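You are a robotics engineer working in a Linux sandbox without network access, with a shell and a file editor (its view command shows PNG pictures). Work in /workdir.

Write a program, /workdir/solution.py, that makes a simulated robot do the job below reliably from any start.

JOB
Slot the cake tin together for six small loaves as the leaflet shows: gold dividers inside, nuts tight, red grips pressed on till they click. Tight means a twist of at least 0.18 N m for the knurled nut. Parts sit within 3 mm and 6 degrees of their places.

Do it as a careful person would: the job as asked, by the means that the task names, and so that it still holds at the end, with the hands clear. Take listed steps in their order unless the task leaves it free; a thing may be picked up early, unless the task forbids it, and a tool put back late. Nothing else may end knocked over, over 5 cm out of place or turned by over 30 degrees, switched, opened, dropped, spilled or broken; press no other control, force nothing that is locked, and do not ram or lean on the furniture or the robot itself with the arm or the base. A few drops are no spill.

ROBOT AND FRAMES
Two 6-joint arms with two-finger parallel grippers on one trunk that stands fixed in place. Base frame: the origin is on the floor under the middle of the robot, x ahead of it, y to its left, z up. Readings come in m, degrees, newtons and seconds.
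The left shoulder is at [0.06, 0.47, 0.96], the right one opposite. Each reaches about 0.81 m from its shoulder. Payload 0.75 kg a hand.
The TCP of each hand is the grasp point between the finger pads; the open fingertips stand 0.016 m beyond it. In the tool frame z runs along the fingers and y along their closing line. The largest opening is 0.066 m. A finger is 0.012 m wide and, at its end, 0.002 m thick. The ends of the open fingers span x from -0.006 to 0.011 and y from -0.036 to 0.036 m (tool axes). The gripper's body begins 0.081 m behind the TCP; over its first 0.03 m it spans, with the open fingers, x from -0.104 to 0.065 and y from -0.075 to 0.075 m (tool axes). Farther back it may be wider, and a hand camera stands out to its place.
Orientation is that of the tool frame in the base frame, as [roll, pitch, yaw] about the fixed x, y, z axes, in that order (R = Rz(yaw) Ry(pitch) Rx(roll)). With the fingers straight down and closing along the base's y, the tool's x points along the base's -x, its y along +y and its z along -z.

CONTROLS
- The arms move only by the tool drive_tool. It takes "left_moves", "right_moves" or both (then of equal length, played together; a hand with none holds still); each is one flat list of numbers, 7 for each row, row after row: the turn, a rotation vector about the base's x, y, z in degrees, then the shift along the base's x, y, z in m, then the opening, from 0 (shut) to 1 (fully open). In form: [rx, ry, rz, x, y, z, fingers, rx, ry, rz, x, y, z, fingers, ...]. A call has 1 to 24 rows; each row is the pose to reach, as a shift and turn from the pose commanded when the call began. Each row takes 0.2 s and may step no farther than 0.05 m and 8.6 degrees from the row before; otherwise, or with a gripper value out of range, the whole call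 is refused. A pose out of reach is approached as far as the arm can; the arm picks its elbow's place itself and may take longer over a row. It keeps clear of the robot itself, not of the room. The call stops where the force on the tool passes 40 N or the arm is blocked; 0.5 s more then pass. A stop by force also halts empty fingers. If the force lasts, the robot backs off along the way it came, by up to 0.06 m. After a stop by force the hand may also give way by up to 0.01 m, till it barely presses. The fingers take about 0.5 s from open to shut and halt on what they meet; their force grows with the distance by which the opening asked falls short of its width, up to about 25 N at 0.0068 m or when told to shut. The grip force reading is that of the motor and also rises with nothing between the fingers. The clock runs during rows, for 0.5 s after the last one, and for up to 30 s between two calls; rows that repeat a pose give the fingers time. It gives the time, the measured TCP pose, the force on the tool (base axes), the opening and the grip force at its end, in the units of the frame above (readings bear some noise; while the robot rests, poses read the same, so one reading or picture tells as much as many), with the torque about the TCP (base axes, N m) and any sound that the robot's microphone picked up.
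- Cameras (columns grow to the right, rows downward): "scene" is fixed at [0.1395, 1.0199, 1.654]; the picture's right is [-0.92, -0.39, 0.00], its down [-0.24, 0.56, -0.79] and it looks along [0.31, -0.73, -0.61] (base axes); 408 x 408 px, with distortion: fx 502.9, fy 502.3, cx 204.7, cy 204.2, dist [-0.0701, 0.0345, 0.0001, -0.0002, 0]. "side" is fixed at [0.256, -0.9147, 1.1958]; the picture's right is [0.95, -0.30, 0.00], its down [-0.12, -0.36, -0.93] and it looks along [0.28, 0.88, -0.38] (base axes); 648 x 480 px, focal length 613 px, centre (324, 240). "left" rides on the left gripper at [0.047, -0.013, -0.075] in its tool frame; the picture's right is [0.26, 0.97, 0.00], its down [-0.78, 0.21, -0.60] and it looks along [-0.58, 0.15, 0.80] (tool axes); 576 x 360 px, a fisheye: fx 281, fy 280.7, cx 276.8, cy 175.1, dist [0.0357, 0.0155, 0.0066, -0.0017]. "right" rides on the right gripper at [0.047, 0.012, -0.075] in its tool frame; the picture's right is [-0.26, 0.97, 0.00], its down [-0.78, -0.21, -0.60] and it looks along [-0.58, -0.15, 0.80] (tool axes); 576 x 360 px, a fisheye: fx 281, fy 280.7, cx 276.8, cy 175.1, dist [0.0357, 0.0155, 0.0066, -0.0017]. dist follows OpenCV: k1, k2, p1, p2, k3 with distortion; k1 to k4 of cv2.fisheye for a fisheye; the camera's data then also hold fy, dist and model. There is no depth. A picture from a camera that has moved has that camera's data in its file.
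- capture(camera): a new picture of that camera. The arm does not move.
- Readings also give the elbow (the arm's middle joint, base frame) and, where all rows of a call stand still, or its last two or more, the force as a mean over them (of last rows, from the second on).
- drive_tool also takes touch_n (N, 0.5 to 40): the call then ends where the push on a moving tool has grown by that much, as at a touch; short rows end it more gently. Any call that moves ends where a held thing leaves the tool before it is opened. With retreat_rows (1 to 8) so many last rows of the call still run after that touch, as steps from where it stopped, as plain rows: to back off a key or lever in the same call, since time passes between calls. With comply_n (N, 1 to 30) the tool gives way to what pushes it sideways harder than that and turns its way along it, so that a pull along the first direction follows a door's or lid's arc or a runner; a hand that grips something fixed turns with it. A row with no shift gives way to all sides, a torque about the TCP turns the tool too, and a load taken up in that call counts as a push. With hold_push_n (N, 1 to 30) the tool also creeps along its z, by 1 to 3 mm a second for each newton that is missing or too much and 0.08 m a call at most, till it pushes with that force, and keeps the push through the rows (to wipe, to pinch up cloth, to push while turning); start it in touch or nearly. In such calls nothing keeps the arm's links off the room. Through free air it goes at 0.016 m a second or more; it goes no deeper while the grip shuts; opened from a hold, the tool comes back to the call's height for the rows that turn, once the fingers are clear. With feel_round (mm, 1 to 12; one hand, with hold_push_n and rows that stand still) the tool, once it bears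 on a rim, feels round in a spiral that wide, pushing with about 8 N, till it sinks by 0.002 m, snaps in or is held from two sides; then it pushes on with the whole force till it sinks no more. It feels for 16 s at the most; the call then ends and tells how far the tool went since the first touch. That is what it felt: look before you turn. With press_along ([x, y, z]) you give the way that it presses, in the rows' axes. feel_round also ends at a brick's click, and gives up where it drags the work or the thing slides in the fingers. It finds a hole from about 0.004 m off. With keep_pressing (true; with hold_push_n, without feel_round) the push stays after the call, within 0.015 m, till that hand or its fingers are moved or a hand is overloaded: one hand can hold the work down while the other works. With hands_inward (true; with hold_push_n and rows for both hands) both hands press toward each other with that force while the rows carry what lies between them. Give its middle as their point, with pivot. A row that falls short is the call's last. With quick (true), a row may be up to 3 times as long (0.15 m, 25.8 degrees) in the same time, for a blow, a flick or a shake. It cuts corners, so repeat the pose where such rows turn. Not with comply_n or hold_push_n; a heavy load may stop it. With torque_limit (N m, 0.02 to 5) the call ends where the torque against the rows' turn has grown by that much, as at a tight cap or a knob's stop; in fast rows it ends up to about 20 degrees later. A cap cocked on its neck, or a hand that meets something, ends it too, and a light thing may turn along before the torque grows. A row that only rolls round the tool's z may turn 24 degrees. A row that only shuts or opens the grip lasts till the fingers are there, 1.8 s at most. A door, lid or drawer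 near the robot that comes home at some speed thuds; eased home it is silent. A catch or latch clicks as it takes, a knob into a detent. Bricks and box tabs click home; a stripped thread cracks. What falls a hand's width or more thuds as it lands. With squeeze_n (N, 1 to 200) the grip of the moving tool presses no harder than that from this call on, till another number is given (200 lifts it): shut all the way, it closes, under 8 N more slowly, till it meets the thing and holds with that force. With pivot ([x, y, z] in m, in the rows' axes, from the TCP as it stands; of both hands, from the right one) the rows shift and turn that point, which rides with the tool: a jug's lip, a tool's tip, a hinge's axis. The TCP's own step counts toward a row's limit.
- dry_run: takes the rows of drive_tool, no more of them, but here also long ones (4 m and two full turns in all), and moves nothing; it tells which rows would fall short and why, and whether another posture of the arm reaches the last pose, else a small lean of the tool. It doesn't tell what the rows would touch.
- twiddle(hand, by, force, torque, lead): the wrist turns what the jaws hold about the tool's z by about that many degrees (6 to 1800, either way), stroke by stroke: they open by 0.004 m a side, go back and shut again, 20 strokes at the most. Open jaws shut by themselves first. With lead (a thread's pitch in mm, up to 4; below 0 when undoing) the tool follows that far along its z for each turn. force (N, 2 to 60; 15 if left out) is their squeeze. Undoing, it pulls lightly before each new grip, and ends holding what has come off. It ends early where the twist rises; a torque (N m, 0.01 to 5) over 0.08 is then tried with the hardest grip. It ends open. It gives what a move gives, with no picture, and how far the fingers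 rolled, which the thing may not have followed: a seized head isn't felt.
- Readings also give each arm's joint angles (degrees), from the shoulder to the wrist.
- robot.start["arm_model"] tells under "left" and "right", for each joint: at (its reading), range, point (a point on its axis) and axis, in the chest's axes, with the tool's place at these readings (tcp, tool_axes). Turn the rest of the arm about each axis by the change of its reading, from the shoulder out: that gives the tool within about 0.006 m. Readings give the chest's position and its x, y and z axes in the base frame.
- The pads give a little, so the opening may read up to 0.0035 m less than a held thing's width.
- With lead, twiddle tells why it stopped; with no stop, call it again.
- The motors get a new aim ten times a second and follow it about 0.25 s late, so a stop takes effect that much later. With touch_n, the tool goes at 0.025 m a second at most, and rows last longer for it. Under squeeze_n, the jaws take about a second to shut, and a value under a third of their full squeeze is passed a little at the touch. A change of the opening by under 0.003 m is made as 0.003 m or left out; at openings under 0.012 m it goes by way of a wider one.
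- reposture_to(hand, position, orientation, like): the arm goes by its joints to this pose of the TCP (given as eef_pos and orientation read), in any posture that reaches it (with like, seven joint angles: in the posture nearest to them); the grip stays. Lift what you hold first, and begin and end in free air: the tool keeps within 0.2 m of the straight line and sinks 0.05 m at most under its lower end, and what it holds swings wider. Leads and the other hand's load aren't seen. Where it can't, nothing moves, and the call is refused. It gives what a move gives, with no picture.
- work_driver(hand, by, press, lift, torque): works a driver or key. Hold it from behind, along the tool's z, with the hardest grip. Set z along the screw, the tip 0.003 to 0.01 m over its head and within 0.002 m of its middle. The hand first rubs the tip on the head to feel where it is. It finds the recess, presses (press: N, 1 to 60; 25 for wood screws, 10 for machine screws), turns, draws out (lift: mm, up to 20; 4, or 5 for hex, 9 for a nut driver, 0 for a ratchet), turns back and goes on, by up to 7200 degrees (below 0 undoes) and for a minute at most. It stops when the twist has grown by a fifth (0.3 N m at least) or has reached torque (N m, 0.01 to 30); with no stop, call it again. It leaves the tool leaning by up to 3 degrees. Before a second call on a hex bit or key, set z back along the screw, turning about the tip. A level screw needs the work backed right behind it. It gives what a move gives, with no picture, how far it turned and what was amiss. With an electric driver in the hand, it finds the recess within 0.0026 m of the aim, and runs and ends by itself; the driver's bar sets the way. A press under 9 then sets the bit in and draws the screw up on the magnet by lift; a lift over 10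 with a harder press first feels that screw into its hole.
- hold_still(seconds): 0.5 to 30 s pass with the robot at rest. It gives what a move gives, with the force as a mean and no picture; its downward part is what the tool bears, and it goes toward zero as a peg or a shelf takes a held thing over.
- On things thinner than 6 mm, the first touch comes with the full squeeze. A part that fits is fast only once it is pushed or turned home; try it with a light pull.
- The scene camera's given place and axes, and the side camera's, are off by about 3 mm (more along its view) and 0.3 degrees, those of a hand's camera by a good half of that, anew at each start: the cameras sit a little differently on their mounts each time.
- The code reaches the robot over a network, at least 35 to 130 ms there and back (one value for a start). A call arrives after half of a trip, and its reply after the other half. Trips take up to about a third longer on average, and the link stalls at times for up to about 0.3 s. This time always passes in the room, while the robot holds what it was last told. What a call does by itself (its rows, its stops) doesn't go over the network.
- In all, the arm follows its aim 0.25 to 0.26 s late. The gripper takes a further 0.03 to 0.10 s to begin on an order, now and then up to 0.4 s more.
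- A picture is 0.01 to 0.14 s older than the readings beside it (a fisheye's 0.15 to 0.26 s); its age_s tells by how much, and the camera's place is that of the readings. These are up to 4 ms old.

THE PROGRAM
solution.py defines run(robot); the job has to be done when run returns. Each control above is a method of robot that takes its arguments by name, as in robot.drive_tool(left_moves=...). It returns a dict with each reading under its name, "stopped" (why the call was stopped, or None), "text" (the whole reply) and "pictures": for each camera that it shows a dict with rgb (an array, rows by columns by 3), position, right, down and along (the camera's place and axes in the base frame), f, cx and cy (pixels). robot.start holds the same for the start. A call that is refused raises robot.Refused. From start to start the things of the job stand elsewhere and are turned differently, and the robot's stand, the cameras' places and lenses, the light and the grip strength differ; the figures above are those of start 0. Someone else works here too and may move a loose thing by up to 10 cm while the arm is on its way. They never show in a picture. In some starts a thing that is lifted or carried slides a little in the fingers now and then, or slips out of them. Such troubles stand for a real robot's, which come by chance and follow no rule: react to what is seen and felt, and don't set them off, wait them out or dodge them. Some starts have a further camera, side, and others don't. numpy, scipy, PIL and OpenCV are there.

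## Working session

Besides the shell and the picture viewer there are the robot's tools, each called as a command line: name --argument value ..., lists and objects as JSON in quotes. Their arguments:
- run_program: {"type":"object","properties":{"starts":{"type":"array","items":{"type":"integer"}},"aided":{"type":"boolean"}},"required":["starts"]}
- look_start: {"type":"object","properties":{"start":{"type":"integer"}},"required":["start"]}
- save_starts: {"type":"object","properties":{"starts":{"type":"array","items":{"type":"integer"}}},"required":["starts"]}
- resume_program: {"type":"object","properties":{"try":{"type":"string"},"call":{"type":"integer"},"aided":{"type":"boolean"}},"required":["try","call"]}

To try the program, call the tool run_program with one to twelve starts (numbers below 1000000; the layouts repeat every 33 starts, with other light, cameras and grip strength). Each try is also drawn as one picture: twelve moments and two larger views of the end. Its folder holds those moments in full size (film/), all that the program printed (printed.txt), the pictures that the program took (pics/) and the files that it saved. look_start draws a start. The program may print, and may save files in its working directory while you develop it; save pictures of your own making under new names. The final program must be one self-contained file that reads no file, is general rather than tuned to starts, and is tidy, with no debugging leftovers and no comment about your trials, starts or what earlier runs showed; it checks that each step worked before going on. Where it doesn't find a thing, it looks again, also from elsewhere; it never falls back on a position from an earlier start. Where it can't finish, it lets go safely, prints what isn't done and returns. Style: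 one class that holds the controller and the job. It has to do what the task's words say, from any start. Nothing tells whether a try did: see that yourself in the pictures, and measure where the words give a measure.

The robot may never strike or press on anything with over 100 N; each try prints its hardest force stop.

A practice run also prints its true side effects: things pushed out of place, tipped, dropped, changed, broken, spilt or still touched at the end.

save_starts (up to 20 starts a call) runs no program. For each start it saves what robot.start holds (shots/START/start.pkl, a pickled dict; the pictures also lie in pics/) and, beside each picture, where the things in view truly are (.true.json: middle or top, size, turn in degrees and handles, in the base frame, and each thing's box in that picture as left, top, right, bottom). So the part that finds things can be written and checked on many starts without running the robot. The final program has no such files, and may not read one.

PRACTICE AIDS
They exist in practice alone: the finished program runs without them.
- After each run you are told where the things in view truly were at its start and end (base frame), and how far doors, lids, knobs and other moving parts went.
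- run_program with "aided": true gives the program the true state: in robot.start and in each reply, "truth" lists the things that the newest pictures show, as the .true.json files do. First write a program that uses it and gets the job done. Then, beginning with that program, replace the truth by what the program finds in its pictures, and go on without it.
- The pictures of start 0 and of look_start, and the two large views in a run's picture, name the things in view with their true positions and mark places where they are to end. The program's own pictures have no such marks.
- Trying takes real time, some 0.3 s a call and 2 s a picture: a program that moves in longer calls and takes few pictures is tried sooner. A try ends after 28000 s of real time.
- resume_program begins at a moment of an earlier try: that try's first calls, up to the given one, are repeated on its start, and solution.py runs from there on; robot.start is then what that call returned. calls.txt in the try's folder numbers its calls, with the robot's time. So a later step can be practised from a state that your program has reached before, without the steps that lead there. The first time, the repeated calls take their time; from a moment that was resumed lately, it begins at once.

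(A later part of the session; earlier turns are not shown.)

```bash
cd /workdir && ls && cat mk.sh && wc -l p*.py
```

```text
an1.py
an2.py
an3.py
bak10
bak11
bak12
bak7
bak8
bak9
base0.py
bundle0.pkl
data.py
dev.py
devwrap.py
e1.py
e2.py
e3.py
e4.py
ed.py
exp.py
exp_fric.py
faults
final_061.py
fit_finger.py
kin.py
lg.sh
lp.py
m1.py
m2.py
mk.sh
mock.py
mont.py
na.sh
o1.txt
o2.txt
p1_geo.py
p2_vis.py
p2_w_sweep.py
p3_parts.py
p3_q_loose.py
p3_r_hand.py
p3_s_arm.py
p4_a_core.py
p4_b_survey.py
p4_c_loose.py
p4_d_tin.py
p4_e_walls.py
p4_f_nuts.py
p4_g_grips.py
p4_h_job.py
p5_run.py
pc.py
pics
pk.py
plot.py
replay.py
runs
rv.py
s1.py
s2.py
s3.py
s4.py
s5.py
s6.py
s7.py
s8.py
s9.py
shots
sim.py
simall.sh
solution.py
start0
t.py
t10.py
t11.py
t12.py
t13.py
t14.py
t15.py
t16.py
t17.py
t18.py
t19.py
t2.py
t20.py
t21.py
t22.py
t23.py
t24.py
t25.py
t26.py
t27.py
t28.py
t3.py
t4.py
t5.py
t6.py
t7.py
t8.py
t9.py
truthutil.py
v
x1.py
x2.py
x3.py
x4.py
x5.py
x6.py
x7.py
x8.py
xc.py
#!/bin/bash
# mk.sh script.py -> dev solution ; mk.sh -> final solution
cd /workdir
if [ -n "$1" ]; then cat p[1-4]_*.py devwrap.py $1 > solution.py; else cat p[1-5]_*.py > solution.py; fi
python -m pyflakes solution.py 2>/dev/null | head; python -c "import ast;ast.parse(open('/workdir/solution.py').read())"; wc -l solution.py
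   108 p1_geo.py
   381 p2_vis.py
    67 p2_w_sweep.py
   111 p3_parts.py
   180 p3_q_loose.py
    83 p3_r_hand.py
   169 p3_s_arm.py
   446 p4_a_core.py
   185 p4_b_survey.py
   153 p4_c_loose.py
   175 p4_d_tin.py
   308 p4_e_walls.py
   226 p4_f_nuts.py
    87 p4_g_grips.py
   165 p4_h_job.py
     4 p5_run.py
    12 pc.py
     9 pk.py
    22 plot.py
  2891 total
```

```bash
cd /workdir && cat p4_a_core.py
```

```text
# ----------------------------------------------------------------- the job

CLEAR_HEIGHT, CARRY_HEIGHT = 0.89, 0.935
WALL_OPENING, CLIP_OPENING = 0.022, 0.036
STAND_LEEWAY = 0.042
# Where to try a wall next, along and across itself, each time that it meets something on its way down.
FEELING = MM * np.array([(0, 0, 0), (0, 0, 0), (0, 1.5, 0), (0, -1.5, 0), (2, 0, 0), (-2, 0, 0)])
PAD = np.array([PAD_X, 0, 11 * MM])


def planar(shift_mm, turn_deg):
    return spread((shift_mm, shift_mm, 0), (0, 0, turn_deg))


def lean_of(wall):
    """The angle by which a wall is tipped about its foot."""
    return np.arcsin(wall.local[2, 1])


def erect(wall):
    """The pose that a wall has when it doesn't lean."""
    return world(wall) @ pose(0, turn(-lean_of(wall) * X))


class TinFitter:
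    """Keeps track of the arms and the parts by sight, and puts the tin together."""

    def __init__(self, robot):
        self.robot, self.readings, self.clicks, self.leeway = robot, robot.start, 0, 1.9 * MM
        self.nodes, self.doubt = [], np.zeros((0, 0))
        self.left, self.right = self.arms = [self.make_arm(side) for side in ("left", "right")]
        self.cameras = [self.enrol(make_node(camera_pose(shot), name=name), spread((3, 3, 5), 0.3))
                        for name, shot in robot.start["pictures"].items() if name not in ("left", "right")]
        self.plate = self.enrol(make_node(np.eye(4), None, PLATE, "floor plate"), planar(0, 0))
        self.small = self.make_stand("small stand", SMALL_STAND, LONG_WALL, SMALL_ROWS)
        self.large = self.make_stand("large stand", LARGE_STAND, CROSS_WALL, LARGE_ROWS)
        self.walls = self.small.walls + self.large.walls
        self.bodies, self.loose, self.fallen, self.front, self.backdrop = [], [], [], None, np.zeros((0, 3))
        self.corners = [Record(name="nut", seat=pose((i * STUD_AT[0], j * STUD_AT[1], NUT_SEAT)), part=None, done=False)
                        for i, j in ((1, 1), (-1, 1), (-1, -1), (1, -1))]
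        self.sides = [Record(name="grip", seat=grip_seat(row), part=None, done=False) for row in LONG_ROWS[::2]]

    def make_arm(self, side):
        start = self.robot.start
        arm = arm_geometry(start, side)
        arm.read = pose(start[side + "_eef_pos"], rpy_axes(start[side + "_orientation"]))
        arm.joints, arm.gap = backward(arm, arm.read), start[side + "_finger_gap"]
        arm.aim, arm.slack, arm.bias = arm.joints - lag_model(arm, arm.joints)[0], np.zeros(6), np.zeros(6)
        arm.opening, arm.held, arm.unreached = OPEN, None, []
        arm.hand = self.enrol(make_node(arm.read), ARM_DOUBT)
        self.assume_errors(arm, np.zeros(len(ARM_DOUBT)))
        arm.pad = self.enrol(make_node(pose(PAD), arm.hand), spread(0, 0))
        shot = start["pictures"][side]
        arm.given = inverse(arm.read) @ camera_pose(shot)
        arm.mount = find_mount(shot, arm.gap, arm.given)
        return arm

    def make_stand(self, name, shape, wall_shape, rows):
        stand = self.enrol(make_node(np.eye(4), None, shape, name), planar(0, 0))
        stand.walls = [self.enrol(make_node(flat(0, y, BOARD_THICK), stand, wall_shape, "wall"),
                                  spread((1, 0.3, 0.2), (0.5, 0, 0.1))) for y in rows]
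        for wall in stand.walls:
            wall.stand, wall.home, wall.seat, wall.done = stand, wall.local, None, False
        return stand

    def other(self, arm):
        return self.right if arm is self.left else self.left

    # ---- what is believed, and how surely

    def enrol(self, node, deviations):
        """Gives a node its rows in the joint covariance of all that is estimated."""
        node.rows, node.link = len(self.doubt) + np.arange(len(deviations)), np.eye(6)
        self.doubt = block_diag(self.doubt, np.diag(deviations ** 2))
        self.nodes.append(node)
        return node

    def loosen(self, node, deviations, anew=False):
        if anew:
            self.doubt[node.rows] = self.doubt[:, node.rows] = 0
        self.doubt[node.rows, node.rows] += deviations ** 2

    def loosen_walls(self, deviation):
        """The walls in the tin may have slid along the pegs' rows, all together."""
        slide = np.zeros(len(self.doubt))
        for wall in self.walls:
            if wall.parent is self.plate:
                slide[wall.rows[:3]] = deviation * wall.local[0, :3]
        self.doubt += np.outer(slide, slide)

    def assume_errors(self, arm, errors, share=1.0):
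        """Starts afresh on an arm's errors, with a share of the doubt that there is about any such arm."""
        self.loosen(arm.hand, ARM_DOUBT, anew=True)
        self.doubt[np.ix_(arm.hand.rows, arm.hand.rows)] = share ** 2 * arm_doubt(arm)
        arm.errors, arm.hand.local = errors, true_pose(arm, arm.joints, errors)

    def weigh(self, views, bodies, draws=2500):
        """Fits the belief to some views, without changing it yet."""
        involved = bodies + [view.node for view in views]
        nodes = [node for node in self.nodes if any(hangs_on(other, node) for other in involved)]
        links = np.zeros((len(nodes), 6, len(self.doubt)))
        for arm in self.arms:
            arm.hand.link = error_link(arm, arm.joints, arm.errors)
        for link, node in zip(links, nodes):
            link[:, node.rows] = node.link
        links = np.vstack(links)
        sizes, ways = np.linalg.eigh(links @ self.doubt @ links.T)
        sizes, ways = np.sqrt(sizes[sizes > 1e-10]), ways[:, sizes > 1e-10]
        before = [node.local for node in nodes]
        result = fit(views, bodies, nodes, ways * sizes, without(self.bodies + self.loose, *bodies), draws)
        for node, local in zip(nodes, before):
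            node.local = local
        result.gain, result.bodies, result.views = self.doubt @ links.T @ (ways / sizes), bodies, views
        return result

    def believe(self, result):
        change = result.gain @ result.state
        self.doubt -= result.gain @ (np.eye(len(result.state)) - np.linalg.inv(result.information)) @ result.gain.T
        for node in without(self.nodes, self.left.hand, self.right.hand):
            node.local = node.local @ nudge(change[node.rows])
        for arm in self.arms:
            arm.errors = arm.errors + change[arm.hand.rows]
            arm.hand.local = true_pose(arm, arm.joints, arm.errors)

    @staticmethod
    def evidence(result, node):
        """How many edge points of a node's bodies a fit could see, and which share of them it found."""
        own = np.array([hangs_on(body, node) for body in result.bodies], bool)
        count = result.count[own].sum()
        return count, result.count[own] @ result.share[own] / (count + 1e-6)

    def place_hand(self, arm, read):
        """Takes a new reading. What the last look told beyond the arm's fixed errors fades on the way."""
        distance, angle = apart(read, arm.read)
        kept, rows = np.exp(-distance / 0.15 - angle / 0.7), arm.hand.rows[-6:]
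        self.doubt[rows] *= kept
        self.doubt[:, rows] *= kept
        self.doubt[rows, rows] += (1 - kept ** 2) * DRIFT ** 2
        arm.errors[-6:] *= kept
        arm.read, arm.joints = read, backward(arm, read)
        arm.hand.local = true_pose(arm, arm.joints, arm.errors)

    def obstacles(self, *unwanted):
        """Points on all that is known to stand on the table."""
        bodies = without(self.bodies + self.loose, *unwanted, *(arm.held for arm in self.arms))
        return np.vstack([apply(world(body), body.shape.points) for body in bodies] + [self.backdrop])

    # ---- looking

    def arm_boxes(self, *arms):
        return [solid for arm in arms for solid in arm_solids(arm, arm.joints, arm.gap, arm.hand.local)]

    def hand_view(self, arm):
        shot = self.robot.capture(camera=arm.side)["pictures"][arm.side]
        self.place_hand(arm, camera_pose(shot) @ inverse(arm.given))
        return make_view(shot, make_node(arm.mount, arm.hand), finger_mask(shot, arm.mount, arm.gap),
                         self.arm_boxes(self.other(arm)))

    def views(self, *arms, fixed=False):
        """New pictures from these hands, and from the fixed cameras if asked."""
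        time.sleep(0.25)
        views = [self.hand_view(arm) for arm in arms]
        for camera in self.cameras if fixed else []:
            shot = self.robot.capture(camera=camera.name)["pictures"][camera.name]
            views.append(make_view(shot, camera, None, self.arm_boxes(*self.arms)))
        return views

    def look(self, *arms):
        """Takes pictures and corrects the belief by all that shows where it is expected."""
        views = self.views(*arms)
        self.loosen_walls(0.2 * MM)
        for node in (self.plate, self.small, self.large):
            self.loosen(node, planar(0.4, 0.1))
        self.see_leans(views)
        whole = self.weigh(views, self.bodies)
        for node in (self.plate, self.small, self.large):
            count, share = self.evidence(whole, node)
            if count > 25 and share < 0.52:
                doubt = self.doubt.copy()
                self.loosen(node, planar(9, 2))
                pushed = self.weigh(views, self.bodies, 6000)
                if self.evidence(pushed, node)[1] > max(0.57, share + 0.17):
                    whole = pushed
                else:
                    self.doubt = doubt
        kept = [body for body, count, share in zip(self.bodies, whole.count, whole.share) if count < 8 or share > 0.25]
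        result = self.weigh(views, kept, 4000) if 0 < len(kept) < len(self.bodies) else whole
        if kept and result.total > 0.4 and result.count.sum() > 15:
            self.believe(result)
        return whole

    def calibrate(self, arm, view):
        """Searches widely for the errors of an arm that explain its picture best."""
        best, before, chance = None, (arm.errors, arm.hand.local, self.doubt.copy()), np.random.default_rng(0)
        for errors in [arm.errors, *chance.multivariate_normal(0 * ARM_DOUBT, arm_doubt(arm), 30)]:
            self.assume_errors(arm, errors, 0.45)
            result = self.weigh([view], self.bodies, 4000)
            share = result.total * result.count.sum() / (result.count.sum() + 10)
            if best is None or share > best.share:
                best = Record(share=share, errors=errors + (result.gain @ result.state)[arm.hand.rows])
            if share > 0.66:
                break
        if best.share > 0.62 or self.front is None:
            self.assume_errors(arm, best.errors)
        else:
            arm.errors, arm.hand.local, self.doubt = before

    # ---- moving

    def note(self, reply):
        self.readings = reply
        self.clicks += any(word in str(reply.get("heard")) for word in ("snap", "click"))
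        for arm in self.arms:
            self.place_hand(arm, pose(reply[arm.side + "_eef_pos"], rpy_axes(reply[arm.side + "_orientation"])))
            arm.gap = reply[arm.side + "_finger_gap"]
        return reply

    def send(self, aims, contact=False, **options):
        """Sends rows that take the arms' commanded joints through the aims, given for each side."""
        arms = [arm for arm in self.arms if arm.side in aims]
        for arm in arms:
            start, rows = forward(arm, arm.aim)[0], []
            for aim in aims[arm.side]:
                rows += self.row(arm, start, aim)
                arm.slack = np.clip(arm.slack + (aim - arm.aim) / lag_model(arm, aim)[1], -1, 1)
                arm.aim = aim
            options[arm.side + "_moves"] = rows
        try:
            reply = self.note(self.robot.drive_tool(**options))
        except self.robot.Refused:
            self.take_weight(arms)
            raise
        short = [arm for arm in arms if f"{arm.side} hand out of reach" in reply["text"]]
        for arm in filter(self.is_far_short, short):
            arm.unreached.append(true_pose(arm, arm.aim, arm.errors))
            reply["stopped"] = "out of reach"
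        if reply["stopped"] or short:
            self.take_weight(arms if reply["stopped"] else short)
        elif not contact:
            for arm in arms:
                self.learn_lag(arm)
        for arm in filter(self.has_lost, self.arms):
            raise RuntimeError(f"the {arm.held.name} has slipped out of the fingers")
        return reply

    def is_far_short(self, arm):
        return apart(*(forward(arm, aim)[0] for aim in (arm.aim, self.aim_for(arm, arm.joints, arm.slack))))[0] > 0.015

    @staticmethod
    def has_lost(arm):
        return arm.held is not None and arm.gap < arm.grasp / 2

    def take_weight(self, arms):
        """Commands arms to stay where they are. After a stop or a shortfall, their command isn't known exactly."""
        for arm in arms:
            arm.slack = np.zeros(6)
            arm.aim = self.aim_for(arm, arm.joints, arm.slack)
            tool = forward(arm, arm.aim)[0]
            angles = Rotation.from_matrix(tool[:3, :3]).as_euler("xyz", degrees=True)
            try:
                self.note(self.robot.reposture_to(hand=arm.side, position=tool[:3, 3].tolist(), orientation=angles.tolist(),
                                                  like=list(self.readings[arm.side + "_joint angles"])))
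            except self.robot.Refused:
                arm.aim = arm.joints

    @staticmethod
    def row(arm, start, aim):
        tool = forward(arm, aim)[0]
        return [float(value) for value in
                (*turn_of(tool @ inverse(start)) / DEG, *(tool[:3, 3] - start[:3, 3]), arm.opening / OPEN)]

    @staticmethod
    def aim_for(arm, joints, slack):
        """The command at which an arm comes to rest at these joint angles, having come from the side of its slack."""
        sag, play = lag_model(arm, joints)
        return joints - sag + slack * play + arm.bias

    def learn_lag(self, arm):
        """Corrects an arm's lead by what it has missed. More than sag and play can explain means a wrong idea of its command."""
        miss = self.aim_for(arm, arm.joints, arm.slack) - arm.aim
        arm.bias = arm.bias - miss * np.where(np.abs(miss) > 0.5 * DEG, 0.85, 0.6)
        if np.abs(arm.bias).max() > 2.3 * DEG:
            arm.bias = np.zeros(6)
            self.take_weight([arm])

    def drive(self, paths, contact=False, **options):
        """Takes arms along paths of joint readings, leading them by their sag and play."""
        arms = [arm for arm in self.arms if arm.side in paths]
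        count = max(len(path) for path in paths.values())
        aims, rows = {}, {arm.side: [] for arm in arms}
        for arm in arms:
            path, slack, aims[arm.side] = np.array([arm.joints, *paths[arm.side]]), arm.slack, [arm.aim]
            path = np.array([np.interp(np.linspace(0, len(path) - 1, count + 1), np.arange(len(path)), joint)
                             for joint in path.T]).T
            for last, joints in zip(path, path[1:]):
                slack = np.clip(slack + (joints - last) / (0.15 * DEG), -1, 1)
                aims[arm.side].append(self.aim_for(arm, joints, slack))
        for k in range(count):
            steps = [apart(*(forward(arm, aim)[0] for aim in aims[arm.side][k:k + 2])) for arm in arms]
            parts = int(np.max(np.divide(steps, (0.046, 8 * DEG)))) + 1
            for side, path in aims.items():
                rows[side] += list(np.linspace(path[k], path[k + 1], parts + 1)[1:])
        for first in range(0, max(1, len(rows[arms[0].side]) - 1), 23):
            reply = self.send({side: path[first:first + 24] for side, path in rows.items()}, contact, **options)
            if reply["stopped"]:
                if not contact:
                    raise RuntimeError(f"a move was stopped: {reply['stopped']}")
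                break
        return reply

    @staticmethod
    def route(arm, poses, step=0.038):
        """Joint readings along straight lines through the poses."""
        path = []
        for start, goal in zip([arm.hand.local, *poses], poses):
            count = int(np.max(np.divide(apart(start, goal), (step, step * 180 * DEG)))) + 1
            path += [joints_for(arm, between(start, goal, (k + 1) / count)) for k in range(count)]
        return path

    @staticmethod
    def air_route(arm, goal, height=CLEAR_HEIGHT):
        """Joint readings of a way that rises to a clear height, swings over by the joints and comes down."""
        start, goal = arm.hand.local, within_reach(arm, goal)
        distance, angle = apart(start, pose((*goal[:2, 3], start[2, 3]), goal))
        if distance < 0.015 and angle < 10 * DEG:
            return TinFitter.route(arm, [goal])
        up, over = (within_reach(arm, shifted(end, max(0, height - end[2, 3]) * Z)) for end in (start, goal))
        first, last = joints_for(arm, up), joints_for(arm, over)
        count = int(max(distance / 0.03, np.abs(last - first).max() / (6 * DEG))) + 1
        poses = [up] if up[2, 3] > start[2, 3] else []
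        for share in np.linspace(0, 1, count + 1)[1:]:
            tool = true_pose(arm, first + share * (last - first), arm.errors)
            poses.append(within_reach(arm, shifted(tool, (up[2, 3] + share * (over - up)[2, 3] - tool[2, 3]) * Z)))
        return TinFitter.route(arm, poses + [goal] if over[2, 3] > goal[2, 3] else poses, 0.022 if arm.held else 0.042)

    def fly(self, goals, height=CLEAR_HEIGHT):
        """Takes hands through the air to their goals, given as (arm, pose). Empty ones make way first where needed."""
        paths = {arm.side: self.air_route(arm, goal, height) for arm, goal in goals}
        tools = []
        for arm in self.arms:
            path = [arm.joints, *paths.get(arm.side, [])]
            tools.append([true_pose(arm, path[round(k)], arm.errors) for k in np.linspace(0, len(path) - 1, 16)])
        if hands_gap(*tools)[1:].min() < min(0.015, hands_gap(*tools)[0]):
            self.park(*(arm for arm in self.arms if arm.opening > 0 and (len(goals) > 1 or arm.side not in paths)))
            paths = {arm.side: self.air_route(arm, goal, height) for arm, goal in goals}
        self.drive(paths)

    def carry(self, arm, goal):
        """Takes a hand with a nut or a grip to its goal, no higher over the table than it has to be."""
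        points, held = self.obstacles(), apply(inverse(arm.hand.local) @ world(arm.held), arm.held.shape.points[::3])
        for height in np.arange(0.81, CARRY_HEIGHT, 0.015):
            tools = [true_pose(arm, joints, arm.errors) for joints in self.air_route(arm, goal, height)]
            if all(min(*room(tool, arm.gap, points, TABLE + 0.02), cdist(apply(tool, held), points).min()) > 0.016
                   for tool in tools if tool[2, 3] > height - MM):
                break
        self.fly([(arm, goal)], height)

    def go(self, goals, tolerance=None, step=0.038, rounds=6):
        """Moves hands straight to their goals, given as (arm, pose), and corrects them till within the tolerance."""
        for _ in range(rounds if tolerance else 1):
            self.drive({arm.side: self.route(arm, [goal], step) for arm, goal in goals})
            goals = [(arm, goal) for arm, goal in goals if tolerance and
                     np.any(np.array(apart(arm.hand.local, goal)) > (tolerance, 7 * tolerance))]
            if not goals:
                break

    def rise(self, height, *arms, step=0.038):
        self.go([(arm, within_reach(arm, shifted(arm.hand.local, height * Z))) for arm in arms], step=step)

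    def lower(self, arm, goal, stage=12 * MM):
        """Lowers a hand in short stages, so that what it meets gets a light push only. Returns the height left."""
        while True:
            above = arm.hand.local[2, 3] - goal[2, 3]
            drop = min(stage, above + 1.5 * MM)
            self.drive({arm.side: self.route(arm, [shifted(goal, (above - drop) * Z)], 5 * MM)}, contact=True)
            left = arm.hand.local[2, 3] - goal[2, 3]
            if left < MM or above - left < 0.3 * drop:
                return left
            if above - left > drop - 3 * MM:
                self.learn_lag(arm)

    def relax(self, *arms):
        """Takes the load off hands that have been pushing."""
        for arm in arms:
            arm.slack = np.zeros(6)
        self.drive({arm.side: [arm.joints] for arm in arms}, True)

    def fingers(self, opening, *arms, squeeze=200):
        squeezes = np.broadcast_to(squeeze, len(arms))
        for arm, own in zip(arms, np.broadcast_to(opening, len(arms))):
            arm.opening = own
        for force in np.unique(squeezes):
            self.send({arm.side: [arm.aim] * 2 for arm, own in zip(arms, squeezes) if own == force}, True,
                      squeeze_n=float(force))

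    def close_on(self, goals, width, squeeze=200):
        """Brings open hands down to their goals and shuts them. True if each has met a thing of that width."""
        arms = [arm for arm, _ in goals]
        self.go([(arm, within_reach(arm, shifted(goal, 0.024 * Z))) for arm, goal in goals], 1.5 * MM)
        if any(self.lower(arm, goal) > 3.5 * MM for arm, goal in goals):
            return False
        self.go(goals, 1.2 * MM, rounds=2)
        self.fingers(0, *arms, squeeze=squeeze)
        return all(max(0.4 * size, size - 4.5 * MM) < arm.gap < size + 2.5 * MM
                   for arm, size in zip(arms, np.broadcast_to(width, len(arms))))

    def let_go(self, opening, *arms, height=0.045):
        """Opens hands where they are and lifts them clear."""
        for arm in arms:
            arm.held = None
        self.fingers(opening, *arms)
        self.rise(height, *arms, step=0.02)

    def hold(self, arm, part, frame):
        """Notes that a hand holds a part, which has this pose in the tool's frame."""
        arm.held, arm.grasp, arm.pad.local = part, arm.gap, pose(PAD)
        part.parent, part.local = arm.pad, inverse(arm.pad.local) @ frame
        self.loosen(arm.pad, spread((1, 0.25, 1), (0.3, 1, 0.3)), anew=True)

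    def park_pose(self, arm):
        return pose(arm.shoulder + (0.24, 0, 0.08), hand_axes(0))

    def park(self, *arms):
        paths = {arm.side: self.air_route(arm, self.park_pose(arm), 0.95) for arm in arms
                 if apart(arm.hand.local, self.park_pose(arm))[0] > 0.03}
        if paths:
            self.drive(paths)

    def viewpoint(self, arm, target, distance, heading=None, steep=70, avoid=None):
        """An easy pose from which a hand's camera sees the target, clear of the other hand's poses in `avoid`."""
        heading = bearing(arm, target) if heading is None else heading
        choices = []
        for swing, down, farther in product(range(-45, 46, 15), range(30, 76, 10), (1, 1.25, 1.5)):
            axes = hand_axes(heading + swing * DEG, (70 - down) * DEG)
            eye = target - distance * farther * hand_axes(heading + swing * DEG, (90 - down) * DEG)[:, 2]
            tool = pose(eye - axes @ arm.mount[:3, 3], axes)
            if tool[2, 3] > CLEAR_HEIGHT:
                choices.append((max(effort(arm, tool), 0.6) ** 2 + abs(swing) / 60 + abs(down - steep) / 40 + farther, tool))
        points = self.obstacles()
        for _, tool in sorted(choices, key=lambda choice: choice[0]):
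            tool = within_reach(arm, tool)
            if min(room(tool, OPEN, points, TABLE)) > 0.03 and (avoid is None or hands_gap(tool, avoid).min() > 0.025):
                return tool
        raise RuntimeError("no place to look from")
```

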